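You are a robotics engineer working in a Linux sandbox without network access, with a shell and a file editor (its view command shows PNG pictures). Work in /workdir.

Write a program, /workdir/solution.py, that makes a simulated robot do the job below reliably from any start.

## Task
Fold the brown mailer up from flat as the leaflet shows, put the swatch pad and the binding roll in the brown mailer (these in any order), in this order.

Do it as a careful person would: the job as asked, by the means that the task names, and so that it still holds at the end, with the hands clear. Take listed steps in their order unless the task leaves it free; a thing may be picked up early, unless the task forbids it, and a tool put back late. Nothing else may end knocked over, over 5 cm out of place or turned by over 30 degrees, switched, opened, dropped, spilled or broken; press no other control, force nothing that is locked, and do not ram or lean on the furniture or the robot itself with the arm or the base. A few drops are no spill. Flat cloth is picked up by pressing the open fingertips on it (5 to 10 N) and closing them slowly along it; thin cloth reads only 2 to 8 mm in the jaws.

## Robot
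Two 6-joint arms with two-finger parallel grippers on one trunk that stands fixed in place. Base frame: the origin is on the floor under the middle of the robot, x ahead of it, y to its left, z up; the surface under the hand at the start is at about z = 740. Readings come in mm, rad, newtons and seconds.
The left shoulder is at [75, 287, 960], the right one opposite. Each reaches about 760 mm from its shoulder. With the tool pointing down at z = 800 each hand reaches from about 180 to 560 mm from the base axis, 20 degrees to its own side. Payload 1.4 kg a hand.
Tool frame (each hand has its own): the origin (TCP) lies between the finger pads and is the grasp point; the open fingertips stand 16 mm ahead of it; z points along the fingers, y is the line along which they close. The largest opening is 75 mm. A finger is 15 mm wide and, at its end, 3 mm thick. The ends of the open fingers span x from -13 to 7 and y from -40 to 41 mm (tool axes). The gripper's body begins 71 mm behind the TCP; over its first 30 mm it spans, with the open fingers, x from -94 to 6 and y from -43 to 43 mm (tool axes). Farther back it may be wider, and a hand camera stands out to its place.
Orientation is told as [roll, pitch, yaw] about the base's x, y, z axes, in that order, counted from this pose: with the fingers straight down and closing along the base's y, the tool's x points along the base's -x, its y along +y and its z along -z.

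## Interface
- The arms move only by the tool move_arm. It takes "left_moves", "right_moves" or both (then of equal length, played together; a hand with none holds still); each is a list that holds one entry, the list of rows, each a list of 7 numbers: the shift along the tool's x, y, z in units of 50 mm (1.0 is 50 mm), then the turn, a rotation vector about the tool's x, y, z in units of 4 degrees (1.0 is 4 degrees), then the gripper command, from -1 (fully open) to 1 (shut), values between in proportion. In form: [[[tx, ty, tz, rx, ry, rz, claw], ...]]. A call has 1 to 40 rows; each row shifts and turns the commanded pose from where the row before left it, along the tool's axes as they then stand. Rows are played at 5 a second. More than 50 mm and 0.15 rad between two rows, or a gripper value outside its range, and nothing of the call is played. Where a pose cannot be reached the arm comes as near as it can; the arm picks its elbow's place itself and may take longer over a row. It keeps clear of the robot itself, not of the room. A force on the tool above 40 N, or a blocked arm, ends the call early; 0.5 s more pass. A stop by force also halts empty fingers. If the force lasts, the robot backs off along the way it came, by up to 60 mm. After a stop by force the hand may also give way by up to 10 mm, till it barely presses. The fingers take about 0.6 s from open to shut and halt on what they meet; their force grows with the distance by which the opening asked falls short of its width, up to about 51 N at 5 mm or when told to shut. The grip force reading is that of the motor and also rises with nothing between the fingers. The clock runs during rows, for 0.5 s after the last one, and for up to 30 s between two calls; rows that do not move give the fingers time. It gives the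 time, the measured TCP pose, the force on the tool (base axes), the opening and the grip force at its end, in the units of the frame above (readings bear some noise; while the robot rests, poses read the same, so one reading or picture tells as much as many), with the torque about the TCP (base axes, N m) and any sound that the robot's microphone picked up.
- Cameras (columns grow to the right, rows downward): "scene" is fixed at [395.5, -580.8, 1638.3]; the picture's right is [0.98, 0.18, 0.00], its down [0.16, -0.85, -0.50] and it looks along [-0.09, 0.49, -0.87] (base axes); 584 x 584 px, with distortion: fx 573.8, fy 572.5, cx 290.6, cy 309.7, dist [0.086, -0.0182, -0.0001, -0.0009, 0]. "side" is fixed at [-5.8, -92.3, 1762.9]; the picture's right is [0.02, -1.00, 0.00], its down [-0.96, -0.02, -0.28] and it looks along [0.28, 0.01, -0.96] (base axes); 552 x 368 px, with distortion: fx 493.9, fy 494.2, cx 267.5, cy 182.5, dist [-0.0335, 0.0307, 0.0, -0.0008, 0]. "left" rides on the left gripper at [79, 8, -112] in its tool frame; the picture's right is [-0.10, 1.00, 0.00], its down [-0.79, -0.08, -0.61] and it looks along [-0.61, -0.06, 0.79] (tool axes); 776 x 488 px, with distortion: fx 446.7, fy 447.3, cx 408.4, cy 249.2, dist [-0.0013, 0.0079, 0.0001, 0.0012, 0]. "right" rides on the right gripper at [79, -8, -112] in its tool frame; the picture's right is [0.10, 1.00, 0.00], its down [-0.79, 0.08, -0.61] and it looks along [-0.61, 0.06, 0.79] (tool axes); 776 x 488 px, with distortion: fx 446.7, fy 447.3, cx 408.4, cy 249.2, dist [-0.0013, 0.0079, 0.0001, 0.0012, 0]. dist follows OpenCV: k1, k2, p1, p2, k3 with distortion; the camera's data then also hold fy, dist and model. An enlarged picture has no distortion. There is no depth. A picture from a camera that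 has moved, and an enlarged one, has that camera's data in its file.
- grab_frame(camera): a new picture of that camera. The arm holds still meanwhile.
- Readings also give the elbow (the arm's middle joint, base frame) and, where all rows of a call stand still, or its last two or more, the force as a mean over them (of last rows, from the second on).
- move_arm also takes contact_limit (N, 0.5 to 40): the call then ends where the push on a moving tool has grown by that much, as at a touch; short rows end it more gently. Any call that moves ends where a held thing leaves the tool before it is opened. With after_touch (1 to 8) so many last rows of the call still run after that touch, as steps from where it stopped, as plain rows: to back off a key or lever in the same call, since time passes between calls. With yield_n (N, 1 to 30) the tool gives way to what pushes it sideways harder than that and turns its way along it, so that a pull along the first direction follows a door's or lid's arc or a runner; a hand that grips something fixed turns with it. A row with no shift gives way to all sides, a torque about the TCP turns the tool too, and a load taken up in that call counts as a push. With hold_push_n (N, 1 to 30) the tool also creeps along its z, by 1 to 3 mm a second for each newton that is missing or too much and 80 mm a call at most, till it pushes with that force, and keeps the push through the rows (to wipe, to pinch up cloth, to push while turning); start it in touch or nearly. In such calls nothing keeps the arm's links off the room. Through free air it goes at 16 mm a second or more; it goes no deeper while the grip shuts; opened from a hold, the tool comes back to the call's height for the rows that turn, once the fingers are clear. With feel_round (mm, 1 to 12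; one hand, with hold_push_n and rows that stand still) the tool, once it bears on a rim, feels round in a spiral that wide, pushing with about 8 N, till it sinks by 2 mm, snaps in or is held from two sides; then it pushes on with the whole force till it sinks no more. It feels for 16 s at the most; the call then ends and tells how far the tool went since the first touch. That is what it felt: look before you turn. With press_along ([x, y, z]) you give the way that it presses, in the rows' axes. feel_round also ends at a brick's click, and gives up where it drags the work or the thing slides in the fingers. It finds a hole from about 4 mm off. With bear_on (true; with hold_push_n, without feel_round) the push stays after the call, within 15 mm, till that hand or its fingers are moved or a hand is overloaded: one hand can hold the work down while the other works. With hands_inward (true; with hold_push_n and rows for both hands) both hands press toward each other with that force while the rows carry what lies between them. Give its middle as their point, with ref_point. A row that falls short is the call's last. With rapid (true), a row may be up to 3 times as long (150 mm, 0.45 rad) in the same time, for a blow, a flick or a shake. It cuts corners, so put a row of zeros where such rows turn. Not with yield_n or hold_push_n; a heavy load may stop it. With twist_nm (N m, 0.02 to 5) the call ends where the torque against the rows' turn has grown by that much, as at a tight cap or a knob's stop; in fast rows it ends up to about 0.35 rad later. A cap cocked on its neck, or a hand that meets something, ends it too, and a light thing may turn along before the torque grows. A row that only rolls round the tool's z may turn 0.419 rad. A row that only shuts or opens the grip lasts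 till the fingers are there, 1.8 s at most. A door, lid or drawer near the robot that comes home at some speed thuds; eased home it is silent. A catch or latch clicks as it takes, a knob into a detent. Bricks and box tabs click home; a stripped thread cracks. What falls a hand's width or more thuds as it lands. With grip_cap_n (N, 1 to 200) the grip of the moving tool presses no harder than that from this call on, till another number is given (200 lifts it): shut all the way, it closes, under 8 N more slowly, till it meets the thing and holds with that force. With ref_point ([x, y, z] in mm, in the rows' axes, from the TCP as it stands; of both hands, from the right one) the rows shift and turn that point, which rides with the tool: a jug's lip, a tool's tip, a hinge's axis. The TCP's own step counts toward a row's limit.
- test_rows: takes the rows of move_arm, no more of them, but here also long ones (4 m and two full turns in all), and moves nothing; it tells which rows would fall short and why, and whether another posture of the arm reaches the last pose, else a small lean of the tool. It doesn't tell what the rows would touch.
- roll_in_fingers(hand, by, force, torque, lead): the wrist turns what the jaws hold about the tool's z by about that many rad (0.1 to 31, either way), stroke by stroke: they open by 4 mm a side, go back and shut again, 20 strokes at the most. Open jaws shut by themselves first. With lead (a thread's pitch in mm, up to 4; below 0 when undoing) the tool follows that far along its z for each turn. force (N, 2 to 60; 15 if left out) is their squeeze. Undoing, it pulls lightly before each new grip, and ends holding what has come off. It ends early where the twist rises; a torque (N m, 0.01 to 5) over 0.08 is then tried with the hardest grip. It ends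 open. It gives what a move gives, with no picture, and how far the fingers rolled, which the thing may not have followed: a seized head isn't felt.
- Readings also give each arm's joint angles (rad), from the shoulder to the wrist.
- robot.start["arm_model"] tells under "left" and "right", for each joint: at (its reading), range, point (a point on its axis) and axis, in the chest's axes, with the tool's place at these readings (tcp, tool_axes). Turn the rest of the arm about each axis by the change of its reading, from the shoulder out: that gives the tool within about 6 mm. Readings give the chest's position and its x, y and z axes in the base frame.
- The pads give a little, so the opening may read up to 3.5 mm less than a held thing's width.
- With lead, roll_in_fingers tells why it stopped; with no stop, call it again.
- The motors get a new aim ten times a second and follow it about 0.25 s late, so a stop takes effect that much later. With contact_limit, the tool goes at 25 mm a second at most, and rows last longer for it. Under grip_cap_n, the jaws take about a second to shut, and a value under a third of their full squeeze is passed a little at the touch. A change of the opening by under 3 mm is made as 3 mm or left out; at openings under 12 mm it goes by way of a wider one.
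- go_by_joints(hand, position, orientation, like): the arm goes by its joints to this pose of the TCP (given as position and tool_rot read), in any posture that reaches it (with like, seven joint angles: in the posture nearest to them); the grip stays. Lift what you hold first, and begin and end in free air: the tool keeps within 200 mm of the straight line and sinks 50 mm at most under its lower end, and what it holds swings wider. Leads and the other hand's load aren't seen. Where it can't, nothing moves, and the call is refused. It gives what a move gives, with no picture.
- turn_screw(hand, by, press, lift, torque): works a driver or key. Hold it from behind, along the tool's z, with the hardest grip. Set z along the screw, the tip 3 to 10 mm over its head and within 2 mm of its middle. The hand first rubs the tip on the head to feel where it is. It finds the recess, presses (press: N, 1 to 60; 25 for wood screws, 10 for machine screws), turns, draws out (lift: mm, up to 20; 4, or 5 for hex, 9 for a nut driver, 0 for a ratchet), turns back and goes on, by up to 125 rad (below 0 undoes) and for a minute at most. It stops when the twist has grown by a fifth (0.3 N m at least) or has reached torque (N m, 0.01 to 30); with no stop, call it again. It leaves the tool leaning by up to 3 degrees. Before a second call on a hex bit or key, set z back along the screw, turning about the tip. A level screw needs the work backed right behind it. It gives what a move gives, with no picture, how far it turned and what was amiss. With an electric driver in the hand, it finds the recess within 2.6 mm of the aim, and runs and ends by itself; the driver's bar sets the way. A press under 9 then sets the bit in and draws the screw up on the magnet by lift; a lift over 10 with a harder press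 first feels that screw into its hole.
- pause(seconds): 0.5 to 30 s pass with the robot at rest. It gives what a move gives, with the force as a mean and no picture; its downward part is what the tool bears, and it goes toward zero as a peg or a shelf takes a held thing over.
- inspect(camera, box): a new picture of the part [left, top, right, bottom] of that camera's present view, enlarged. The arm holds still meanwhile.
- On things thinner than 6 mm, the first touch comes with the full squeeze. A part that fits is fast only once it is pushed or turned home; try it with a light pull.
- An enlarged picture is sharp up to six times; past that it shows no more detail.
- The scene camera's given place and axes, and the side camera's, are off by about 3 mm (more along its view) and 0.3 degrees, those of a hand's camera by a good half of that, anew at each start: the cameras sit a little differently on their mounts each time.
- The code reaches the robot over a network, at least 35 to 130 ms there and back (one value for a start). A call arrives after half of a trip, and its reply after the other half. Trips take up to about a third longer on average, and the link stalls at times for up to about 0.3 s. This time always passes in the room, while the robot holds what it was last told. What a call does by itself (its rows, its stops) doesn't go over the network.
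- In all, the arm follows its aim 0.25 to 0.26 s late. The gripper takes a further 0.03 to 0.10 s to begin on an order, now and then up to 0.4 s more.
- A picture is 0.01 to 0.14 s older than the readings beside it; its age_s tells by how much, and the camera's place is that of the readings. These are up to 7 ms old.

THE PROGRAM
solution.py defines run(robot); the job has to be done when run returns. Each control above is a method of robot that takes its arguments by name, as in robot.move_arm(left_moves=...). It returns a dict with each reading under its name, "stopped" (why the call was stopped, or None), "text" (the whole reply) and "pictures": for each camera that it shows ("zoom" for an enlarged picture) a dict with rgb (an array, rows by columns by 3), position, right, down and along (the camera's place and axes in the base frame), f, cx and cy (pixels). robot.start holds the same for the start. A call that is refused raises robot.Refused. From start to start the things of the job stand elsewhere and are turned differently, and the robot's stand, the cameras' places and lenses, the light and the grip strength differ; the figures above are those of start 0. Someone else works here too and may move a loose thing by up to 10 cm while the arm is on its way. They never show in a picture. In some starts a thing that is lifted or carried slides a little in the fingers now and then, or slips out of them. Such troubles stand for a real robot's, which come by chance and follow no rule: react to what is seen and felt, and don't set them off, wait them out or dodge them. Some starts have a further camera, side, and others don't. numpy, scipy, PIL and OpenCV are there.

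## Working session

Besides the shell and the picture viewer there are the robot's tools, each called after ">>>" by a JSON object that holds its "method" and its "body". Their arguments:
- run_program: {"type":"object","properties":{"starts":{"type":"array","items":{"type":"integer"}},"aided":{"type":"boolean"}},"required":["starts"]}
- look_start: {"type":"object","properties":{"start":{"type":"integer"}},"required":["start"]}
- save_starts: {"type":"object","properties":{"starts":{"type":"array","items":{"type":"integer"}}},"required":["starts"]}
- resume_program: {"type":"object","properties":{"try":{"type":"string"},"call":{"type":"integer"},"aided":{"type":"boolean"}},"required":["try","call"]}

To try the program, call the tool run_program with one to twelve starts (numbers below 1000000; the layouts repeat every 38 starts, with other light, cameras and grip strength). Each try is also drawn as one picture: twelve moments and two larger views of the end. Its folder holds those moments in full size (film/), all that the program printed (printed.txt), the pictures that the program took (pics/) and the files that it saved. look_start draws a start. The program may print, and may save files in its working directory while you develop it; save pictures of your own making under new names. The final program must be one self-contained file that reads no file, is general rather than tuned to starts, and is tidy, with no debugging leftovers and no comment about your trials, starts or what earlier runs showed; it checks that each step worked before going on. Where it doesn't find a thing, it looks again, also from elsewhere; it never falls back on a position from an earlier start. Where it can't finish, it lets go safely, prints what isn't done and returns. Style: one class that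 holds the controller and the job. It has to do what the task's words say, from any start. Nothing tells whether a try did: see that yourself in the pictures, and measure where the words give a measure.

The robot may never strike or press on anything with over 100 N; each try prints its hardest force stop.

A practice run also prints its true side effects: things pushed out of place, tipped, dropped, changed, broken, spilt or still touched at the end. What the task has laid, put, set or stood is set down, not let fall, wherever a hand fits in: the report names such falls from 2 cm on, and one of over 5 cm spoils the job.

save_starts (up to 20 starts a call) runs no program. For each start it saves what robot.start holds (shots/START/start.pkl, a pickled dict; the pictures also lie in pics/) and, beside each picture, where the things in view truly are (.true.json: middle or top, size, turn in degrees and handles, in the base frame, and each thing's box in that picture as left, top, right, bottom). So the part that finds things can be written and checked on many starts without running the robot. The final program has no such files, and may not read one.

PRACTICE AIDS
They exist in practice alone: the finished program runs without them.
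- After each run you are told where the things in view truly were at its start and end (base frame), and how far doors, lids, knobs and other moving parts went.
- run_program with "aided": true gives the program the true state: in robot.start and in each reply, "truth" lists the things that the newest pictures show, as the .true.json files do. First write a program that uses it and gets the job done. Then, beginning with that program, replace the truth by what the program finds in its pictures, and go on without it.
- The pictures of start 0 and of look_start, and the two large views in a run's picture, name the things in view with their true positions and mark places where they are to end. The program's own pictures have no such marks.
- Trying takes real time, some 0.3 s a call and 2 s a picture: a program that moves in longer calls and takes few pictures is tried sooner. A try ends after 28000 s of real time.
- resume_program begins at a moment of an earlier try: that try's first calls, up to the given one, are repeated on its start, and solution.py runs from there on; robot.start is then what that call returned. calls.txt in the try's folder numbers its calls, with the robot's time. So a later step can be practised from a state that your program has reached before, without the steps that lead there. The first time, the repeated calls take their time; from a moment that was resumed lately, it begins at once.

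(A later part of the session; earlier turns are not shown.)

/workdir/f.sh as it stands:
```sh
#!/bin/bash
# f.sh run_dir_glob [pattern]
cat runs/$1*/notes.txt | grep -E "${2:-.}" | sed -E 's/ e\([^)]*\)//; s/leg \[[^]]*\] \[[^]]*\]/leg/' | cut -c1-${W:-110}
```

```bash
cd /workdir; cat src/c_see.py src/harness.py src/fine.py src/exp.py
```

```text
    # ---- Seeing

    def picture(self, camera):
        return self.robot.grab_frame(camera=camera)['pictures'][camera]

    def shoot(self, hand):
        """The arm's posture, and a picture of the hand's camera placed in the tool's frame."""
        view = view_of(self.picture(hand))
        position, axes = self.mount[hand]
        turn = view.axes.T @ axes
        return (self.posture(hand, view.position - turn @ position, turn, self.push[hand]),
                view._replace(position=position, axes=axes))

    def sight(self, hand, shot, errors=None):
        """The view of a shot, from where the camera truly was."""
        errors = self.errors[hand] if errors is None else errors
        place, turn = self.corrected(hand, shot[0], errors)
        mount = nudged(shot[1], errors[24:])
        return mount._replace(position=place + turn @ mount.position, axes=mount.axes @ turn.T)

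    def within_reach(self, hand, step):
        """The step, drawn lower or toward the hand's shoulder as far as its reach asks."""
        origin, axes, _ = self.frame(hand)
        home = ((self.shoulder(hand) + (150, 0, 0) - origin) @ axes - step.point) * (1, 1, 0)
        for back in np.arange(0, 1, 0.05):
            for height in (step.point[2], min(step.point[2], 130)):
                nearer = step._replace(point=vec(*step.point[:2], height) + back * home)
                if self.room(hand, [nearer]) > 20 and chest_gap(*self.target(hand, nearer)) > -10:
                    return nearer
        raise Trouble(f'the {hand} hand cannot get above the mailer')

    def find_blank(self):
        """The blank's rough pose: from the fixed cameras if they show it, else from the hands."""
        def best_of(pictures):
            return max((seek_mailer(view_of(picture), vec(360, 100, 0), {}, 230, 60)
                        for picture in pictures), key=lambda found: found[1])

        pose, score = best_of(picture for name, picture in self.robot.start['pictures'].items()
                              if name not in HANDS)
        for v in (260, 120):
            if score > 0.25:
                break
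            self.pose = vec(360, 0, 0)
            self.play({hand: self.swing(hand, Step((-60, v, 230), tool(-35))) for hand in HANDS})
            pose, score = best_of(map(self.picture, ('scene', *HANDS)))
        if score < 0.15:
            raise Trouble('the flat mailer is not to be seen')
        return pose

    def survey(self):
        """Views the blank from many postures, to learn its pose and both arms' errors."""
        blank = self.find_blank()
        self.pose = vec(max(blank[0], 380), blank[1], np.clip(blank[2], 5, 15))
        shots = []
        for point, turn in SURVEY:
            step = Step(point, tool(*turn))
            self.play({hand: self.swing(hand, self.within_reach(hand, step)) for hand in HANDS})
            shots += [(hand, self.shoot(hand)) for hand in HANDS]
        fits = [align(seek_camera(self.sight(hand, shot), blank), blank, {}, (3, 15), (0, 0), {},
                      (20, 12, 6, 3)) for hand, shot in shots]
        blank = self.calibrate(blank, shots, [fit.edges for fit in fits])
        edges = [find_edges(self.sight(hand, shot), blank, {}, 5) for hand, shot in shots]
        self.pose = self.calibrate(blank, shots, edges)
        return [self.sight(hand, shot) for hand, shot in shots]

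    def calibrate(self, blank, shots, edges):
        """Fits both arms' errors and the blank's pose to the edges found in the shots."""
        used = [(hand, shot, found) for (hand, shot), found in zip(shots, edges)
                if len(found.chosen) > 50]
        if min(sum(hand == each for each, _, _ in used) for hand in HANDS) < 5:
            raise Trouble('the hands do not see enough of the blank')
        doubt = np.r_[20, 20, 3, ARM_ERRORS, ARM_ERRORS]

        def unpack(x):
            return blank + (x * doubt)[:3], dict(zip(HANDS, np.split((x * doubt)[3:], 2)))

        def misses(x):
            pose, errors = unpack(x)
            return 0.3 * np.concatenate([x] + [
                misfit(self.sight(hand, shot, errors[hand]), pose, {}, found)
                for hand, shot, found in used])

        start = np.r_[0, 0, 0, self.errors['left'], self.errors['right']] / doubt
        result = least_squares(misses, start, loss='soft_l1', f_scale=0.3, max_nfev=15)
        if np.median(abs(result.fun[len(doubt):])) > 0.3 * 2.5:
            raise Trouble('the pictures of the blank do not agree')
        pose, self.errors = unpack(result.x)
        for hand in HANDS:
            self.aim[hand] = self.true_pose(hand)
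        return pose

    def look(self, hand, *creases, locate=True, anywhere=False):
        """Brings these creases' angles, and the mailer's pose, up to date from a new picture."""
        view = self.sight(hand, self.shoot(hand))
        fit = read_mailer(view, self.pose, self.angles, creases)
        agreed = agreement(*fit[:3])
        if locate and agreed < (0.78 if anywhere else 0.6):
            for angles in (self.angles, {**self.angles, **self.known}):
                pose = seek_mailer(view, self.pose, angles, 120, 30)[0]
                other = read_mailer(view, pose, angles, creases)
                if agreement(*other[:3]) > max(agreed + 0.1, 0.7) and len(other.edges.chosen) > 25:
                    fit, agreed, self.angles = other, agreement(*other[:3]), dict(angles)
            if anywhere and agreed < 0.4:
                raise Trouble('the mailer does not look as it should')
            if not anywhere and np.linalg.norm(fit.pose - self.pose) > 15:
                raise Trouble('the mailer has moved')
        self.angles.update({crease: fit.angles[crease] for crease in creases})
        if locate and len(fit.edges.chosen) > 25:
            self.pose = fit.pose
            self.angles.update({wall: fit.angles[wall] for wall in ('front', 'back')
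                                if fit.angle_doubt.get(wall, 9) < 1.5})
        self.known = dict(self.angles)
        return fit

import pickle, glob, builtins, time, traceback, os
np.set_printoptions(precision=1,suppress=True,linewidth=200)
def print(*a):
    with open('notes.txt','a') as f: builtins.print(*a,file=f)
TN={'tuck flap':'tuck','front wall':'front','back wall':'back','lid':'lid'}
for _s in HANDS:
    for _n,_k in [('outer wall','outer'),('wall top','top'),('inner wall','inner'),('front ear','front ear'),('back ear','back ear'),('lid wing','wing')]: TN[f'{_s} {_n}']=f'{_s} {_k}'
MID={'floor':(0,0),'back':(92.9,0),'front':(-92.9,0),'lid':(184.3,0)}
for _s,_k in SIDE.items(): MID.update({_s+' back ear':(91.8,128.4*_k),_s+' front ear':(-91.8,128.4*_k),_s+' inner':(0,196.4*_k),_s+' outer':(0,132.4*_k),_s+' top':(0,164.8*_k),_s+' wing':(186.1,113.4*_k)})
def short(n): return n if ' ' not in n else n[0].upper()+''.join(w[0] for w in n.split()[1:])
def truth_of(truth):
    C={};an={}
    for t in truth or []:
        if t['name'].startswith('brown') and 'centre' in t:
            n=TN.get(t['name'][13:],'floor');C[n]=t['centre']
            if 'now' in t: an[n]=t['now']
            if n=='floor': fl=t
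    return C,an
def plain(x):
    if hasattr(x,'_fields'): return {'__nt':type(x).__name__,'v':[plain(a) for a in x]}
    if isinstance(x,dict): return {k:plain(v) for k,v in x.items()}
    if isinstance(x,(list,tuple)): return type(x)(plain(v) for v in x)
    return x.copy() if isinstance(x,np.ndarray) else x
def unplain(x):
    if isinstance(x,dict): return globals()[x['__nt']](*map(unplain,x['v'])) if '__nt' in x else {k:unplain(v) for k,v in x.items()}
    if isinstance(x,(list,tuple)): return type(x)(unplain(v) for v in x)
    return x
class Spy:
    def __init__(s,robot): s.r=robot;s.start=robot.start;s.angles={};s.C={};s.T={};s.feed(robot.start)
    def feed(s,r):
        if r.get('truth'):
            s.C,an=truth_of(r['truth']);s.angles.update(an);s.T.update({t['name']:t for t in r['truth']})
        return r
    def pose(s):
        F=fold(s.angles);ks=[k for k in MID if k in s.C and abs((F[k][0]@vec(*MID[k],1.4)+F[k][1])[2]+740-s.C[k][2])<2.5]
        if len(ks)<3: return None
        a=np.array([(F[k][0]@vec(*MID[k],1.4)+F[k][1])[:2] for k in ks]);b=np.array([s.C[k][:2] for k in ks]);a0,b0=a-a.mean(0),b-b.mean(0)
        y=np.degrees(np.arctan2((a0[:,0]*b0[:,1]-a0[:,1]*b0[:,0]).sum(),(a0*b0).sum()))
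        return np.r_[b.mean(0)-spin((0,0,y))[:2,:2]@a.mean(0),y]
    def __getattr__(s,n):
        f=getattr(s.r,n);return (lambda **k:s.feed(f(**k))) if callable(f) and n!='Refused' else f
class Dev(MailerJob):
    gauge=None;use_truth=False
    def __init__(s,robot):
        if robot.start['clock']>0: robot.start={**robot.start,**robot.pause(seconds=.5),'pictures':pickle.load(open('/workdir/shots/0/start.pkl','rb'))['pictures']}
        super().__init__(Spy(robot));s.log=[];s.states={};s.hand='left';s.seen={}
    KEEP=('stages','lastpic','robot','reading','log','states','seen')
    def checkpoint(s,i):
        s.states[i]=dict({k:plain(v) for k,v in s.__dict__.items() if k not in s.KEEP and not callable(v)},_spy=(dict(s.robot.angles),dict(s.robot.T)),_clock=s.reading['clock'],_pos=[s.read_pose(h)[0] for h in HANDS])
        pickle.dump(s.states,open('states.pkl','wb'));print(f'== stage {i} at {s.reading["clock"]:.1f}')
    def restore(s,t0):
        for f in sorted(glob.glob('/workdir/runs/*/states.pkl'))[::-1]:
            S=pickle.load(open(f,'rb'))
            for i,d in sorted(S.items()):
                if abs(d['_clock']-t0)<2.5 and sum(np.linalg.norm(p-s.read_pose(h)[0]) for p,h in zip(d['_pos'],HANDS))<3:
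                    s.__dict__.update({k:unplain(v) for k,v in d.items() if k[0]!='_' and k!='use_truth'});s.robot.angles={**d['_spy'][0],**s.robot.angles};s.robot.T={**d['_spy'][1],**s.robot.T}
                    s.home=s.home if s.home.any() else s.pose;s.order={h:Order(*o[:2],s.opening[h]) for h,o in s.order.items()};s.states={k:v for k,v in S.items() if k<i};print('resumed',f,i);return i
        raise SystemExit('no state')
    def picture(s,c):
        s.lastpic=super().picture(c);return s.lastpic
    def shoot(s,hand):
        shot=super().shoot(hand);p=s.lastpic;v=s.sight(hand,shot)
        s.log.append(dict(cam=hand,pic=p,tag=f"{s.reading['clock']:.0f}",posture=shot[0],mount=shot[1][:2],view=v[:2],pose=s.pose.copy(),angles=dict(s.angles),tpose=s.tpose(),tangles=dict(s.robot.angles),T=dict(s.robot.T),clock=s.reading['clock'],reading={k:v for k,v in s.reading.items() if k not in('pictures','text','truth')}))
        return shot
    def tpose(s):
        t=s.robot.pose()
        return t if t is None or s.gauge is None else s.gauged(t)
    def gauged(s,t): return (t-s.gauge[0])@spin((0,0,s.gauge[1][2]-s.gauge[0][2])).T+s.gauge[1]
    def saw(s,name,pose,score):
        t=s.robot.T.get(name);e=''
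        if t and s.gauge is not None:
            e=pose-s.gauged(vec(*t['centre'][:2],t.get('yaw',0)));e[2]=(e[2]+90)%180-90 if name==PAD else 0;e=f"err{e.round().astype(int)} z{t['centre'][2]:.0f}"+f" tilt{t.get('tilt')}"*bool(t.get('tilt'))
        print(f'   saw{len(s.log)-1} {name[-4:]} {pose.round().astype(int)} {score:.2f} {e}')
    def play(s,rows,**k):
        s.hand=list(rows)[0];super().play(rows,**k)
    def survey(s):
        t=time.process_time();r=super().survey();tp=s.robot.pose()
        if tp is not None: s.gauge=tp,s.pose.copy()
        print('survey',s.pose,'gauge',None if tp is None else s.pose-tp,'cpu',round(time.process_time()-t));return r
    def note(s,text):
        h=s.hand;_,ax,_=s.frame(h);an=s.robot.angles;tp=s.tpose()
        ch=' '.join(f'{short(k)}={v:.0f}' for k,v in an.items() if abs(v-s.seen.get(k,0))>=1.5);s.seen.update({k:v for k,v in an.items() if abs(v-s.seen.get(k,0))>=1.5})
        mv='' if tp is None or np.abs((tp-s.pose)/(2.5,2.5,1)).max()<1 else f'M{np.r_[(tp-s.pose)[:2]@spin((0,0,tp[2]))[:2,:2],tp[2]-s.pose[2]].round().astype(int)}'
        if s.robot.C.get('floor',(0,0,0))[2]>743: mv+=f" UP{s.robot.C['floor'][2]-741:.0f}"
        err=(s.true_pose(h)[0]+s.true_pose(h)[1]@TIP-s.aim[h][0]-s.aim[h][1]@TIP)@ax
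        f=lambda a:','.join(f'{x:.0f}' for x in a)
        o=vec(*s.reading[HANDS[h=='left']+'_wrist_force'])
        if np.linalg.norm(o)>28 or 8<np.linalg.norm(o)<11: mv+=f' H({f(o)})'
        print(f"[{s.reading['clock']:.0f}] {text}: {h[0]}({f(s.tip(h))}) e({f(err)}) F({f(vec(*s.reading[h+'_wrist_force'])@ax)}) g{s.width(h):.0f}/{s.reading[h+'_finger_force']:.0f} {ch} {mv} {'CLICK'*s.reading['text'].count('click')}".replace('-0,','0,').replace('-0)','0)'))
    def look(s,hand,*creases,**k):
        f=super().look(hand,*creases,**k);s.hand=hand;s.log[-1].update(creases=creases,k=k);tp=s.tpose()
        s.note(f"look{len(s.log)-1} n{len(f.edges.chosen)} a{agreement(*f[:3]):.2f} "+' '.join(f'{short(c)}:{s.angles[c]:.0f}/{s.robot.angles.get(c,0):.0f}' for c in creases))
        return f
def run(robot):
    t0=robot.start['clock'];j=Dev(robot);first=j.restore(t0) if t0>0 else 0
    try:
        setup(j)
        for i,st in enumerate(j.stages()):
            if first<=i<=LAST: j.checkpoint(i);st()
        j.checkpoint(min(LAST+1,i+1))
    except Exception as e:
        tb=traceback.extract_tb(e.__traceback__);print('EXC',type(e).__name__,str(e)[:200],[f'{t.name}:{t.lineno}' for t in tb[1:]][:6])
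        for j.hand in HANDS: j.note('end')
    pickle.dump(plain(j.log),open('log.pkl','wb'))
def use_fine(j):
    def fine(t):
        a=j.robot.angles;h=j.hand;_,ax,m=j.frame(h);R=ax.T@j.true_pose(h)[1]@m
        f=lambda a:','.join(f'{x:.0f}' for x in a)
        print(f"{t}({f(j.tip(h))})r{np.degrees(np.arcsin(-R[1,2])):.0f} F({f(vec(*j.reading[h+'_wrist_force'])@ax)}) g{j.width(h):.0f}/{j.reading[h+'_finger_force']:.0f} "+' '.join(f'{c}{a.get(k,0):.0f}' for c,k in zip(('o','t','i','fe','be','F','B'),(h+' outer',h+' top',h+' inner',h+' front ear',h+' back ear','front','back'))),'CLICK'*j.reading['text'].count('click'))
    j.note=fine
LAST=30
def setup(j):
    pass
```

```bash
cd /workdir; cat src/e_pack.py
```

```text
    # ---- Finding and carrying the things

    def right_step(self, point, yaw, roll, lean, opening, **more):
        """A step of the right hand, for a point and a yaw in the base frame."""
        origin, axes, _ = self.frame('right')
        return Step((point - origin) @ axes, tool(self.pose[2] - yaw, roll, lean), opening, **more)

    def grasp(self, name, pose, lean, twist=0, roll=0, slack=12):
        """The step at which the open fingers of the right hand stand round a thing at a pose."""
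        _, width, height = THINGS[name]
        level = TABLE + height / 2 + 1 + CARD * self.in_box(pose) + abs(roll) / 2
        return self.right_step(vec(*pose[:2], level), pose[2] + twist, roll, lean, width + slack,
                               ref=(0, 0, 8))

    def in_box(self, pose):
        u, v, _ = (pose - self.pose) @ spin((0, 0, self.pose[2]))
        return abs(u) < 50 and abs(v) < 85

    def glance(self, names, centre, far):
        """Notes where the right hand now sees these things; gives the view and the scores."""
        view, scores = self.sight('right', self.shoot('right')), {}
        for name, least in names.items():
            pose, scores[name] = seek_thing(view, name, centre, far)
            self.saw(name, pose, scores[name])
            if scores[name] > least:
                self.things[name] = pose
        return view, scores

    def find_things(self, names, least_views=1):
        """Looks over the table and into the mailer till these things are found; gives the views."""
        stands = [self.right_step(vec(x, self.pose[1] - far, TABLE + 170), yaw, 0, lean, JAWS)
                  for x, far, yaw, lean in LOOKOUTS]
        stands.insert(2 if self.angles else len(stands), BOX_VIEW)
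        best, views = dict.fromkeys(names, 0.3), []
        for stand in stands:
            self.fly('right', stand)
            view, scores = self.glance(best, (390, self.pose[1] - 220), 310)
            best = {name: max(best[name], scores[name]) for name in names}
            views.append(view)
            if min(best.values()) > 0.6 and len(views) >= least_views:
                break
        for name in names:
            if best[name] <= 0.3:
                raise Trouble(f'the {name} is not to be seen')
        return views

    def footprint(self, name):
        return moved(FOOTPRINTS[name], self.things[name])

    def surroundings(self, but=None):
        """Points on all that stands up from the table, but for one thing."""
        card = card_points(self.pose, self.angles)
        return cKDTree(np.vstack(
            [card[card[:, 2] > TABLE + 8], piled(self.berth, (15, 35, 55))]
            + [piled(self.footprint(name), (12, THINGS[name][2])) for name in THINGS if name != but]))

    def strain(self, hand, step, around, pose=None):
        """How near the hand comes to its reach, the chest or anything else, at and over a step."""
        balls, radii = hand_balls(step.opening)
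        place, turn = self.target(hand, step, pose)
        room = min(self.inverse(hand, place + up * UP, turn)[1] for up in (0, 85))
        chest = chest_gap(place, turn)
        near = around.query(piled(place + balls @ turn.T, (0, 30, 60, 85)), distance_upper_bound=62)[0]
        gaps = vec(room / 2, chest, (near.reshape(4, -1) - radii).min())
        return (np.maximum(16 - gaps, 0) ** 2).sum() + 1000 * (room < 10 or chest < 3)

    def rate_spots(self, name, poses, taken, margin=22):
        """How badly a thing would fit at each pose, between these points and the table's edges."""
        points = np.array([moved(FOOTPRINTS[name][::2], pose) for pose in poses])
        slack = np.minimum(taken.query(points + 12 * UP, distance_upper_bound=margin)[0],
                           inset(self.table, points)).min(1)
        return np.maximum(margin - slack, 0) ** 2

    def free_spots(self, name, wish, needed, *wanted):
        """The poses near a wished place at which a thing is out of the way, each with its cost."""
        poses = lattice((220, 10), (220, 10), (90, 30)) + (*wish[:2], 30)
        poses = poses[(poses[:, 0] > 215) & (poses[:, 2] < 120)
                      & (np.linalg.norm(poses[:, :2] - self.shoulder('right')[:2], axis=1) < 540)]
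        costs = (np.linalg.norm(poses[:, :2] - wish[:2], axis=1) / 3
                 + 2.5 * self.rate_spots(name, poses, self.surroundings(name)))
        for weight, area in zip((4, 0.4), (needed, *wanted)):
            costs += weight * self.rate_spots(name, poses, cKDTree(area + 12 * UP), 16)
        return [(costs[best], poses[best]) for best in costs.argsort()[:250]]

    def box_spots(self, name):
        """Poses for a thing in the mailer, each with its cost; the roll goes in the far half."""
        spots = lattice((6, 6), (50 if name == PAD else 8, 8), (60, 15))
        spots += (-3, 0 if name == PAD else 50, 30)
        poses = spots @ spin((0, 0, self.pose[2])).T + self.pose
        costs = self.rate_spots(name, poses, self.surroundings(name))
        return [(costs[best], poses[best]) for best in costs.argsort()[:150]]

    def plan_carry(self, name, spots):
        """The least awkward way to one of the spots: the hand's lean, its grip and the goal."""
        around, pose, plans = self.surroundings(name), self.things[name], []
        grips = list(product((0, -180), (0, -12, 12), (21, 13)) if name == PAD
                     else product(range(-60, 121, 15), [0], (21, 13)))
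        for lean in (0, 12, 21, 29, 36):
            takes = [self.strain('right', self.grasp(name, pose, lean, twist, roll, slack), around)
                     + max(abs(pose[2] + twist - 30) - 80, 0) ** 2 / 4 + 5 * (abs(roll) + 21 - slack)
                     for twist, roll, slack in grips]
            puts = [cost + self.strain('right', self.grasp(name, goal, lean), around)
                    for cost, goal in spots]
            plans.append((min(takes) + min(puts) + lean, lean, grips[np.argmin(takes)],
                          spots[np.argmin(puts)][1]))
        cost, *plan = min(plans)
        self.note(f'plan {cost:.0f} {plan}')
        if cost >= 1000:
            raise Trouble(f'the {name} is out of reach')
        return plan

    def approach(self, name, find_spots):
        """Brings the open hand over a thing; gives the steps that take and put it, and the goal."""
        for _ in range(4):
            lean, grip, goal = self.plan_carry(name, find_spots())
            believed = self.things[name]
            self.fly('right', drawn_back(self.grasp(name, believed, min(lean, 15), grip[0], 0, 21), 80, 10))
            if self.glance({name: 0.4}, believed, 120)[1][name] <= 0.4:
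                self.find_things([name])
                continue
            change = self.things[name] - believed
            change[2] = (change[2] + 90) % 180 - 90 if name == PAD else 0
            if np.linalg.norm(change) < 15:
                pose = vec(*self.things[name][:2], believed[2] + change[2])
                return self.grasp(name, pose, lean, *grip), self.grasp(name, goal, lean), goal
        raise Trouble(f'the hand does not get over the {name}')

    def set_down(self, step):
        """Lowers what the right hand holds till it stands, lets go and draws the hand away."""
        step = step._replace(opening=None)
        self.move('right', drawn_back(step, 0, 22)._replace(speed=15), carrying=True)
        higher = self.land('right', step)
        self.note(f'down {higher:.0f}')
        if higher > 15:
            raise Trouble('something is in the way')
        self.grip('right', self.width('right') + 12, grip_cap_n=200)
        self.move('right', drawn_back(step, 0, 30)._replace(speed=10), drawn_back(step, 0, 75))

    def carry(self, name, find_spots, height):
        """Takes a thing, lifts it that high, sets it down at a spot and looks if it lies there."""
        take, put, goal = self.approach(name, find_spots)
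        start, end = (drawn_back(step, 0, height)._replace(opening=0) for step in (take, put))
        there, back = self.round_lid('right', start, end), self.round_lid('right', end, start)
        self.move('right', drawn_back(take, 0, 40), take._replace(speed=8), take)
        self.note('at')
        if self.tip('right', take.ref)[2] > take.point[2] + 9:
            raise Trouble(f'the fingers have come down on the {name}')
        self.grip('right', 0, grip_cap_n=25)
        self.note('grip')
        if not 20 < self.width('right') < THINGS[name][1] + 8:
            raise Trouble(f'the {name} is not between the fingers')
        try:
            self.move('right', start._replace(speed=12), carrying=True)
            self.travel('right', *there, carrying=True)
            self.note('over')
            self.set_down(put)
        except Trouble:
            if self.opening['right'] == 0 and self.width('right') > 20:
                self.move('right', Step(vec(*self.tip('right')[:2], start.point[2])), carrying=True)
                self.travel('right', *back, carrying=True)
                self.set_down(take)
            raise
        self.things[name] = goal * (1, 1, name == PAD)
        self.move('right', self.within_reach('right', drawn_back(put, 60, 40)))
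        if self.glance({name: 0.3}, goal, 40)[1][name] <= 0.3:
            raise Trouble(f'the {name} is not where it was put')

    def try_carry(self, name, find_spots, height):
        try:
            self.carry(name, find_spots, height)
        except Trouble as trouble:
            self.note(f'TROUBLE {trouble}')
            self.grip('right', JAWS, grip_cap_n=200)
            self.withdraw('right')
            self.find_things(THINGS)

    # ---- Making room

    def way_to(self, goal):
        """The poses through which the mailer slides to a goal."""
        length = np.linalg.norm((goal - self.pose) * (1, 1, 3))
        return np.linspace(self.pose, goal, int(length / 15) + 2)[1:]

    def drawback(self, pose):
        """How badly a pose suits the folding, the way there included."""
        x, y, yaw = pose
        way = np.linspace(self.pose, pose, 4)[1:]
        reach = ((x - 417) / 14) ** 2 + ((y - 130) / 95) ** 4 + ((yaw - 8.5 - y / 70) / 4) ** 2
        clutter = (nearness(HIGH_SWEEP, pose, self.clutter, 15).sum()
                   + sum(nearness(BLANK, each, self.clutter, 8).sum() for each in way))
        overhang = np.maximum(12 - inset(self.table, moved(FOOTING, pose)), 0)
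        in_the_way = sum(any(nearness(area, each, self.footprint(name), 9).any() for area, each
                             in zip((BLANK, BLANK, LOW_SWEEP, SIDE_SWEEP), (*way, pose)))
                         for name in THINGS)
        return (reach + clutter / 25 + (overhang ** 2).sum() / 30 + in_the_way
                + np.linalg.norm((pose - self.pose) * (1, 1, 3)) / 300)

    def clear_way(self, needed, *wanted):
        """Moves the things off a needed area, and off a wanted one too if there is room."""
        for name in [*THINGS] * 3:
            def spots():
                return self.free_spots(name, self.things[name], needed, *wanted)

            blocking = cKDTree(needed).query(self.footprint(name))[0].min() < 8
            if blocking and spots()[0][0] < 700:
                self.try_carry(name, spots, 42)

    def slide(self, steps, goal):
        """Slides the mailer to a pose under the fingertips that stand on it at these steps."""
        orders, pushes = {hand: [] for hand in steps}, {}
        for hand, step in steps.items():
            course = self.target(hand, step, goal)[0] - self.target(hand, step)[0]
            pushes[hand] = 3 * course @ self.frame(hand)[1] / max(np.linalg.norm(course), 8) - 8 * UP
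        for self.pose in (self.pose, *self.way_to(goal), goal):
            for hand, step in steps.items():
                orders[hand] += self.straight(hand, [step._replace(push=pushes[hand])])
        self.play(orders)
        for _ in range(2):
            self.note('slid')
            for hand, step in steps.items():
                pushes[hand] += np.clip(self.lack(hand, step) * (1, 1, 0), -3, 3)
            self.play({hand: self.straight(hand, [step._replace(push=pushes[hand], rows=3)])
                       for hand, step in steps.items()})
        self.note('slid')

    def drag(self, goal):
        """Drags the flat blank to a pose with the shut fingers of both hands."""
        around = self.surroundings()
        options = [Step(vec(*spot, CARD + lean / 10), tool(yaw, 0, lean), 0) for spot in DRAG_SPOTS
                   for yaw in (0, -30, -60, -90) for lean in (10, 22, 34)]

        def awkwardness(hand, step):
            return sum(self.strain(hand, step, around, pose) - step.point[1] / 10 + 500 * (
                inset(self.table, self.frame(hand, pose)[0] + self.frame(hand, pose)[1] @ step.point)
                < 15) for pose in (self.pose, goal))

        steps = {hand: min(options, key=partial(awkwardness, hand)) for hand in HANDS}
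        self.note(f'drag {goal} {[(s.point, round(awkwardness(h, s))) for h, s in steps.items()]}')
        self.play({hand: self.swing(hand, drawn_back(step, 0, 75)) for hand, step in steps.items()})
        steps = {hand: drawn_back(step, 0, self.land(hand, step)) for hand, step in steps.items()}
        self.slide(steps, goal)
        self.play({hand: self.straight(hand, [step._replace(push=-5 * UP, rows=2),
                                              drawn_back(step, 0, 12)._replace(speed=6),
                                              drawn_back(step, 0, 80)])
                   for hand, step in steps.items()})
        self.play({hand: self.swing(hand, self.within_reach(hand, OVERVIEW)) for hand in HANDS})
        self.look('left', anywhere=True)

    def make_room(self):
        """Learns where everything is, and brings the blank to where both hands can fold it."""
        views = self.survey()
        self.park('left')
        views += self.find_things(THINGS, 3)
        self.table, self.clutter, self.berth = map_table(
            views, np.vstack([moved(BLANK.data, self.pose), *map(self.footprint, THINGS)]))

    def place_blank(self):
        for attempt in range(5):
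            goal = min(lattice((21, 7), (120, 10), (5, 2.5)) + (410, 135, 10.5), key=self.drawback)
            self.note(f'pose {self.pose} {self.drawback(self.pose):.1f} goal {goal} {self.drawback(goal):.1f}')
            if self.drawback(self.pose) < self.drawback(goal) + 1.2 + attempt:
                self.home = self.pose
                self.clear_way(moved(LOW_SWEEP.data, self.pose), moved(SIDE_SWEEP.data, self.pose))
                return self.park('right')
            way = [moved(BLANK.data, pose) for pose in self.way_to(goal)]
            self.clear_way(np.vstack([*way, moved(LOW_SWEEP.data, goal)]),
                           moved(SIDE_SWEEP.data, goal))
            self.drag(goal)
        raise Trouble('the blank does not follow the fingers')

    # ---- The job

    def straighten_front(self):
        """Squares the front wall if folding the ears has drawn it outward."""
        self.hold('right', 'left side')
        self.review('left', 'front')
        if self.angles['front'] < 81:
            self.square_front_wall('left', 'front')
            self.review('left', 'front')

    def clear_right_side(self):
        self.hold('left', 'right side')
        self.find_things(THINGS)
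        self.clear_way(moved(SIDE_SWEEP.data, self.pose), moved(PACKING_ROOM, self.packing_pose()))
        self.fly('right', OVERVIEW)

    def packing_pose(self):
        return vec(self.pose[0], min(self.pose[1], 115), self.pose[2])

    def hand_over(self):
        """Slides the box to where the right hand reaches into it, and takes the left hand away."""
        goal = self.packing_pose()
        if self.pose[1] > goal[1] + 15:
            self.hold('left', 'right side')
            self.clear_way(moved(PACKING_ROOM, goal))
            self.fly('right', Step((-70, 330, 150), OVERVIEW.turn))
            self.home = goal
            self.slide({'left': Step(vec(*self.tip('left')))}, goal)
        self.unhold()
        self.review('left')
        self.travel('left', self.within_reach('left', Step((-70, 310, 170), OVERVIEW.turn)))
        self.review('right')

    def pack(self, name):
        """Puts a thing in the mailer; from an awkward place, by way of a handier one."""
        def spots():
            handy = self.free_spots(name, self.pose - (60, 230, 0), card_points(self.pose, self.angles))
            return self.box_spots(name) + [(cost + 400 * 3 ** attempt, pose) for cost, pose in handy]

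        for attempt in range(6):
            self.try_carry(name, spots, 82)
            if self.in_box(self.things[name]):
                return
        raise Trouble(f'the {name} does not get into the mailer')

    def check_contents(self):
        """Looks from above whether both things lie in the mailer, and packs what does not."""
        self.fly('right', BOX_VIEW)
        scores = self.glance(dict.fromkeys(THINGS, 0.3), self.pose, 110)[1]
        for name in THINGS:
            if scores[name] <= 0.3:
                self.find_things([name])
            if not self.in_box(self.things[name]):
                self.pack(name)
        self.fly('right', BOX_VIEW)

    def steps(self):
        def bend(*details):
            return partial(self.bend, *details)

        return {
            'finding the mailer and the things': self.make_room,
            'placing the blank': self.place_blank,
            'creasing the front wall': bend('left', self.crease_wall, 'front', 11),
            'creasing the back wall': bend('left', self.crease_wall, 'back', 9, 'back'),
            'lifting the lid': bend('left', self.lift_lid, 'back', 45, 'back'),
            'raising the back wall': bend('left', self.raise_back_wall, 'back', 80, 'back'),
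            'lifting the front wall': bend('right', self.lift_front_wall, 'front', 40, 'front'),
            'raising the front wall': bend('right', self.raise_front_wall, 'front', 78, 'right ears'),
            **{f'folding the {hand} {wall} ear in':
               bend(hand, self.fold_ear, f'{hand} {wall} ear', 70, hold)
               for hand, hold in (('right', 'right ears'), ('left', 'left side'))
               for wall in ('back', 'front')},
            'squaring the front wall': self.straighten_front,
            'raising the left side': bend('left', self.raise_side, 'left outer', 25, 'left side'),
            'locking the left side': partial(self.close_side, 'left'),
            'making room for the right side': self.clear_right_side,
            'raising the right side': bend('right', self.raise_side, 'right outer', 25, 'right side'),
            'locking the right side': partial(self.close_side, 'right'),
            'bringing the box into reach': self.hand_over,
            **{f'packing the {name}': partial(self.pack, name) for name in THINGS},
            'checking the contents': self.check_contents}

    def persist(self, step):
        """Tries a step a few times; after a mishap the hands let go and look afresh."""
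        self.clicks = 0
        for attempt in range(6):
            try:
                if attempt:
                    self.recover()
                    if self.table is not None:
                        self.review(HANDS[attempt % 2 == 0])
                return step()
            except (Trouble, self.robot.Refused) as trouble:
                self.note(f'TROUBLE {trouble}')
                reason = trouble
        raise Trouble(reason)

    def stages(self):
        return [partial(self.persist, step) for step in self.steps().values()]

    def note(self, text):
        pass

    def saw(self, *a):
        pass
```

```bash
cd /workdir; for s in 0 28 20; do echo "#### $s"; W=130 ./f.sh 120_start$s | grep -v saw | grep -vE "probe|roll[-0-9]|\] down" | head -70; done
```

```text
#### 0
== stage 0 at 0.0
survey [264.1 109.5  -7.3] gauge [ 0.4 -3.8 -0.5] cpu 47
== stage 1 at 73.4
[73] pose [264.1 109.5  -7.3] 139.0 goal [389. 125.   8.] 7.3: r(185,379,171) F(-4,0,-1) g75/0   
[73] drag [389. 125.   8.] [(array([ 35. , 132. ,   3.8]), -26), (array([ 35. , 132. ,   3.8]), -26)]: r(185,379,171) F(-4,0,-1) g
[105] slid: l(23,133,6) F(-4,0,10) g0/40  M[-21  -1  -3] H(-5,-2,7) 
[106] slid: l(36,135,6) F(-3,0,8) g0/40  M[-6  2 -3] 
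[108] slid: l(39,135,6) F(-3,0,8) g0/39  M[-3  2 -3] H(0,0,9) 
[111] look25 n180 a0.98 : l(-79,213,151) F(1,0,0) g0/39   
[111] pose [386.8 126.7   5.4] 9.2 goal [389. 125.   8.] 8.9: l(-79,213,151) F(1,0,0) g0/39   
== stage 2 at 125.7
[126] look26 n194 a0.98 front:0/0: l(-71,218,151) F(-2,-1,-1) g0/39   
[130] look27 n63 a0.96 : l(-90,64,87) F(-3,2,-1) g71/0   
[166] look28 n222 a0.97 front:5/7: l(-73,220,149) F(0,0,0) g74/0   
[166] TROUBLE the crease of the front panel does not stay folded: l(-73,220,149) F(0,0,0) g74/0   
[170] look29 n222 a0.97 : l(-71,221,150) F(-1,0,0) g74/0   
[171] look30 n222 a0.97 front:5/7: l(-71,221,150) F(-2,0,0) g74/0   
[175] look31 n49 a0.98 : l(-81,64,89) F(-1,2,0) g71/0   
[212] look32 n224 a0.97 front:18/19: l(-73,220,150) F(0,0,0) g75/0 front=19 M[-3 -1  0] 
== stage 3 at 211.8
[225] hold: r(-20,52,10) F(2,-3,7) g0/38  M[-3 -1  0] 
[226] hold: r(-20,52,10) F(1,-1,14) g0/38  M[-3 -1  0] 
[228] hold: r(-20,52,10) F(0,-1,18) g0/38  M[-3 -1  0] 
[228] look33 n188 a0.97 back:0/-0: l(-73,220,151) F(0,0,-1) g75/0   
[233] look34 n93 a0.94 : l(86,112,86) F(-1,0,1) g68/0   
[270] look35 n158 a0.95 back:11/12: l(-68,221,150) F(1,0,0) g75/0 back=12 Lbe=0  
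== stage 4 at 270.4
[273] look36 n160 a0.95 back:11/12: l(-70,221,150) F(1,0,0) g75/0   
[278] TROUBLE a move ended early (stopped in row 11 (left hand): the force on the tool passed its limit at 40 N (the readings are 
[291] look37 n165 a0.96 : l(-48,237,149) F(1,1,0) g75/0 back=13  
[305] TROUBLE a move ended early (right hand out of reach, approached as far as the arm can): r(-62,89,1) F(-8,1,22) g0/38 front=1
[313] look38 n122 a0.97 : r(-39,204,120) F(-1,1,0) g0/39   
[328] TROUBLE a move ended early (right hand out of reach, approached as far as the arm can): r(-59,78,3) F(-4,2,14) g0/38  M[ -1 
[336] look39 n170 a0.96 : l(-74,234,150) F(0,-1,-1) g75/0  M[-4 -2  0] 
[342] TROUBLE a move ended early (stopped in row 4 (right hand): the force on the tool passed its limit at 40 N (the readings are 
[349] look40 n149 a0.97 : r(-68,220,149) F(0,1,0) g0/38   
[362] hold: r(-21,51,9) F(1,-1,9) g0/38   
[363] hold: r(-20,52,9) F(0,-1,16) g0/38   
[364] hold: r(-21,51,9) F(1,-2,17) g0/39   
[365] look41 n157 a0.96 back:13/14: l(-73,221,149) F(0,0,1) g75/0   
[370] TROUBLE a move ended early (stopped in row 11 (left hand): the force on the tool passed its limit at 40 N (the readings are 
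[382] look42 n163 a0.95 : l(-50,234,148) F(1,-1,1) g75/0   
[394] TROUBLE a move ended early (right hand out of reach, approached as far as the arm can): r(-34,71,1) F(-7,3,24) g0/38  M[28  
EXC Trouble a move ended early (right hand out of reach, approached as far as the arm can) ['persist:1815']
[394] end: l(-52,234,150) F(-2,-1,0) g75/0  M[28  9  1] 
[394] end: r(-34,71,1) F(-7,3,24) g0/38  M[28  9  1] 
#### 28
== stage 0 at 0.0
survey [343.4 181.3  24.3] gauge [ 1.6 -7.5 -0.9] cpu 55
== stage 1 at 73.6
[74] pose [343.4 181.3  24.3] 118.2 goal [389. 165.   8.] 7.8: r(-113,387,169) F(-2,-1,-1) g75/0   
[74] plan 43 [12, (0, 0, 21), array([ 328. , -134.7,  -60. ])]: r(-113,387,169) F(-2,-1,-1) g75/0   
[97] at: r(-58,255,6) F(-2,0,1) g75/0   
[99] grip: r(-58,255,6) F(0,0,0) g52/21   
[104] over: r(-144,283,48) F(-1,0,0) g52/21   
[116] drag [389. 165.   8.] [(array([-35. , 132. ,   3.8]), -26), (array([-35. , 132. ,   3.8]), -26)]: r(-146,271,102) F(0,1,0) g
[135] slid: l(-55,136,6) F(-5,0,9) g0/34  M[-13  10   5] 
[136] slid: l(-11,125,8) F(1,0,0) g0/35  M[-8  6  3] 
[138] slid: l(-16,127,7) F(0,-1,6) g0/35  M[-8  6  3] 
[143] look27 n182 a0.98 : l(-50,215,149) F(-1,-1,0) g0/35   
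[143] pose [380.3 170.4  10.9] 9.1 goal [389. 165.   8.] 7.7: l(-50,215,149) F(-1,-1,0) g0/35   
== stage 2 at 153.9
[155] look28 n184 a0.97 front:2/0: l(-67,218,149) F(3,0,1) g0/34   
[159] look29 n62 a0.97 : l(-87,64,87) F(0,1,0) g71/0  M[ 0 -3  0] 
[203] look30 n233 a0.97 front:17/18: l(-75,224,150) F(0,0,-1) g75/0 front=18  
== stage 3 at 202.6
[216] hold: r(-22,50,7) F(0,-2,11) g0/43   
[218] hold: r(-22,49,9) F(0,-1,15) g0/43   
[219] hold: r(-22,49,8) F(-4,0,21) g0/43   
[220] look31 n193 a0.97 back:-0/-0: l(-72,222,150) F(-1,1,0) g75/0   
[224] look32 n82 a0.93 : l(88,111,87) F(-3,1,0) g68/0   
[260] look33 n149 a0.95 back:14/14: l(-68,219,149) F(2,0,-1) g75/0 back=14 Lbe=0  
== stage 4 at 260.5
[263] look34 n150 a0.95 back:14/14: l(-69,219,149) F(0,-1,0) g75/0   
[272] TROUBLE a move ended early (stopped in row 11 (left hand): the force on the tool passed its limit at 51 N (the readings are 
[285] look35 n143 a0.95 : l(-37,239,149) F(0,0,-1) g75/0   
[300] TROUBLE a move ended early (right hand out of reach, approached as far as the arm can): r(-73,97,0) F(-9,2,22) g0/43 front=9
[308] look36 n135 a0.96 : r(-37,198,122) F(-1,1,0) g0/43 front=14 back=13  
[315] TROUBLE a move ended early (stopped in row 4 (right hand): the force on the tool passed its limit at 40 N (the readings are 
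[324] look37 n193 a0.96 : l(-75,219,149) F(0,0,0) g75/0   
[337] slid: r(-24,55,6) F(-3,3,9) g0/43 back=14 Ro=0 M[ 6 -8 -3] 
[338] slid: r(-23,54,6) F(-2,1,8) g0/43  M[ 7 -7 -3] 
[339] slid: r(-23,53,6) F(-1,2,6) g0/43  M[ 7 -6 -3] 
[340] hold: r(-22,51,8) F(1,-1,9) g0/43  M[ 7 -6 -3] 
[342] hold: r(-21,49,9) F(-2,1,17) g0/43  M[ 7 -6 -3] 
[342] look38 n152 a0.96 back:13/14: l(-91,222,149) F(0,-1,-1) g75/0   
[350] TROUBLE a move ended early (stopped in row 3 (left hand): the force on the tool passed its limit at 40 N (the readings are f
[362] look39 n123 a0.97 : r(-50,210,124) F(-3,0,1) g0/43   
[369] TROUBLE a move ended early (stopped in row 4 (right hand): the force on the tool passed its limit at 40 N (the readings are 
[377] look40 n195 a0.97 : l(-73,219,149) F(1,1,0) g75/0   
[390] slid: r(-24,55,6) F(-3,3,9) g0/43  M[ 5 -7 -3] 
[391] slid: r(-23,54,6) F(-2,1,7) g0/43  M[ 6 -6 -3] 
[392] slid: r(-23,54,6) F(-2,0,7) g0/43  M[ 6 -6 -3] 
[394] hold: r(-23,51,8) F(2,-4,8) g0/43  M[ 6 -6 -3] 
[395] hold: r(-23,49,8) F(-1,-1,16) g0/43  M[ 6 -6 -3] 
[396] hold: r(-23,50,8) F(0,-1,17) g0/43  M[ 6 -6 -3] 
[397] look41 n151 a0.95 back:13/14: l(-90,222,149) F(-3,0,0) g75/0   
[404] TROUBLE a move ended early (stopped in row 3 (left hand): the force on the tool passed its limit at 40 N (the readings are f
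EXC Trouble a move ended early (stopped in row 3 (left hand): the force on the tool passed its limit at 40 N (the readings are fro
[404] end: l(190,146,123) F(-1,1,1) g75/0   
[404] end: r(-26,47,7) F(-2,1,23) g0/43   
#### 20
== stage 0 at 0.0
survey [435.8 243.   17.8] gauge [  9.7 -16.8  -2. ] cpu 51
== stage 1 at 75.4
[75] pose [435.8 243.   17.8] 6.0 goal [424. 225.  13.] 1.4: r(-157,370,131) F(2,0,0) g75/0   
[75] drag [424. 225.  13.] [(array([-35. , 132. ,   3.8]), -26), (array([-35. , 132. ,   6.2]), -26)]: r(-157,370,131) F(2,0,0) g7
[105] slid: l(-30,137,6) F(3,4,13) g0/37  M[6 6 1] H(3,4,8) 
[106] slid: l(-31,136,6) F(3,3,12) g0/37  M[3 3 1] 
[107] slid: l(-32,136,6) F(3,5,14) g0/37   H(1,1,9) 
[111] look25 n166 a0.81 : l(-72,220,150) F(1,0,0) g0/36   
[111] pose [426.6 227.9  13.6] 1.8 goal [424. 225.  13.] 1.4: l(-72,220,150) F(1,0,0) g0/36   
== stage 2 at 121.9
[123] look26 n159 a0.81 front:-1/0: l(-71,220,150) F(-1,0,-1) g0/37   
[127] look27 n50 a0.92 : l(-89,61,86) F(-1,0,0) g70/0  M[-1 -5  0] 
[163] TROUBLE a move ended early (stopped in row 3 (left hand): the force on the tool passed its limit at 40 N (the readings are f
[171] look28 n191 a0.83 : l(-65,223,148) F(-1,0,-1) g53/0   
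[172] look29 n195 a0.82 front:-1/0: l(-69,222,147) F(1,1,0) g53/0   
[176] look30 n45 a0.92 : l(-89,60,86) F(1,-1,-1) g71/0  M[-1 -4  0] 
[217] look31 n202 a0.84 front:16/16: l(-70,226,147) F(-3,-1,0) g75/0 front=16  
== stage 3 at 217.2
[231] hold: r(-23,51,3) F(1,-2,8) g0/38   
[233] hold: r(-23,50,1) F(2,-2,12) g0/37   
[234] hold: r(-25,51,-2) F(3,-4,15) g0/38   
[235] hold: r(-25,50,-3) F(2,-2,19) g0/37   
[236] look32 n178 a0.82 back:0/-0: l(-71,221,148) F(2,1,-1) g75/0   
[240] look33 n63 a0.91 : l(86,111,83) F(-3,2,0) g68/0   
[269] look34 n178 a0.82 back:0/0: l(-69,221,148) F(-2,-1,-1) g75/0   
[269] TROUBLE the crease of the back panel does not stay folded: l(-69,221,148) F(-2,-1,-1) g75/0   
[281] look35 n153 a0.77 : l(-47,236,150) F(2,0,0) g75/0   
[296] TROUBLE a move ended early (right hand out of reach, approached as far as the arm can): r(-151,116,7) F(1,-1,1) g0/38 front=
[303] look36 n109 a0.97 : r(1,188,145) F(0,-1,0) g0/38   
[318] TROUBLE a move ended early (right hand out of reach, approached as far as the arm can): r(-102,87,3) F(-1,2,5) g0/38  M[-76 
[326] look37 n146 a0.94 : l(12,253,150) F(0,-1,0) g75/0   
[342] TROUBLE a move ended early (right hand out of reach, approached as far as the arm can): r(-100,90,2) F(-2,2,4) g0/38  M[-76 
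[350] look38 n104 a0.97 : r(4,186,142) F(-2,1,0) g0/38   
[365] TROUBLE a move ended early (right hand out of reach, approached as far as the arm can): r(-101,88,3) F(-1,1,6) g0/38  M[-76 
[374] look39 n144 a0.94 : l(12,254,150) F(0,0,0) g75/0   
[389] slid: r(-24,58,1) F(-2,2,10) g0/38  M[-71 -29   2] 
[390] slid: r(-24,57,1) F(-1,1,11) g0/38  M[-71 -29   2] 
[392] slid: r(-24,58,1) F(-2,2,11) g0/38  M[-71 -29   2] 
[393] hold: r(-23,57,1) F(0,-1,11) g0/38  M[-71 -29   2] 
[394] hold: r(-24,58,-2) F(-1,0,16) g0/37  M[-71 -29   2] 
[395] look40 n143 a0.94 back:0/0: l(7,251,150) F(0,0,0) g75/0   
[403] look41 n68 a0.89 : l(86,111,86) F(-2,1,1) g68/0   
[469] look42 n127 a0.63 back:3/3: l(-68,221,149) F(1,0,-1) g75/0   
[469] TROUBLE the crease of the back panel does not stay folded: l(-68,221,149) F(1,0,-1) g75/0   
EXC Trouble the crease of the back panel does not stay folded ['persist:1815']
[469] end: l(-68,221,149) F(1,0,-1) g75/0   
[469] end: r(44,29,-2) F(1,0,17) g0/38   
```

```bash
cd /workdir; ls runs/120_start0 runs/120_start0/film; grep -n "TROUBLE" runs/120_start0/notes.txt | cut -c1-330; awk '$0 ~ /(27[0-9]|28[0-9]|29[0-9]|30[0-6])\.[0-9]/' runs/120_start0/calls.txt | cut -c1-220 | head -50
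```

```text
runs/120_start0:
calls.txt
film
film.png
log.pkl
notes.txt
pics
printed.txt
solution.py
states.pkl

runs/120_start0/film:
00_0s.png
01_24s.png
02_71s.png
03_100s.png
04_133s.png
05_159s.png
06_178s.png
07_209s.png
08_246s.png
09_296s.png
10_348s.png
11_394s.png
34:[166] TROUBLE the crease of the front panel does not stay folded: l(-73,220,149) e(0,-1,-1) F(0,0,0) g74/0   
77:[278] TROUBLE a move ended early (stopped in row 11 (left hand): the force on the tool passed its limit at 40 N (the readings are from after the stop); the commanded pose is now the measured one): l(183,152,118) e(0,0,0) F(2,0,0) g75/0   
79:[305] TROUBLE a move ended early (right hand out of reach, approached as far as the arm can): r(-62,89,1) e(0,0,0) F(-8,1,22) g0/38 front=17 M[ 0 -8  0] 
81:[328] TROUBLE a move ended early (right hand out of reach, approached as far as the arm can): r(-59,78,3) e(0,0,0) F(-4,2,14) g0/38  M[ -1 -15  -2] 
83:[342] TROUBLE a move ended early (stopped in row 4 (right hand): the force on the tool passed its limit at 40 N (the readings are from after the stop); the commanded pose is now the measured one): r(-45,62,7) e(0,0,0) F(1,-1,-2) g0/38   
89:[370] TROUBLE a move ended early (stopped in row 11 (left hand): the force on the tool passed its limit at 40 N (the readings are from after the stop); the commanded pose is now the measured one): l(178,147,121) e(0,0,0) F(0,1,0) g75/0   
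91:[394] TROUBLE a move ended early (right hand out of reach, approached as far as the arm can): r(-34,71,1) e(0,0,0) F(-7,3,24) g0/38  M[28  9  1] 
151 270.4 s move_arm
152 270.4 s grab_frame
153 272.6 s move_arm
154 272.7 s grab_frame
155 277.0 s move_arm
156 278.3 s move_arm
157 279.7 s move_arm
158 280.7 s move_arm
159 283.4 s move_arm
160 285.2 s move_arm
161 286.8 s move_arm
162 290.1 s move_arm
163 290.9 s move_arm
164 290.9 s grab_frame
165 295.5 s move_arm
166 296.9 s move_arm
167 297.7 s move_arm
168 298.4 s move_arm
169 299.2 s move_arm
170 300.0 s move_arm
171 300.8 s move_arm
172 301.5 s move_arm
173 302.3 s move_arm
174 303.0 s move_arm
175 303.8 s move_arm
176 305.0 s move_arm
177 305.8 s move_arm
```

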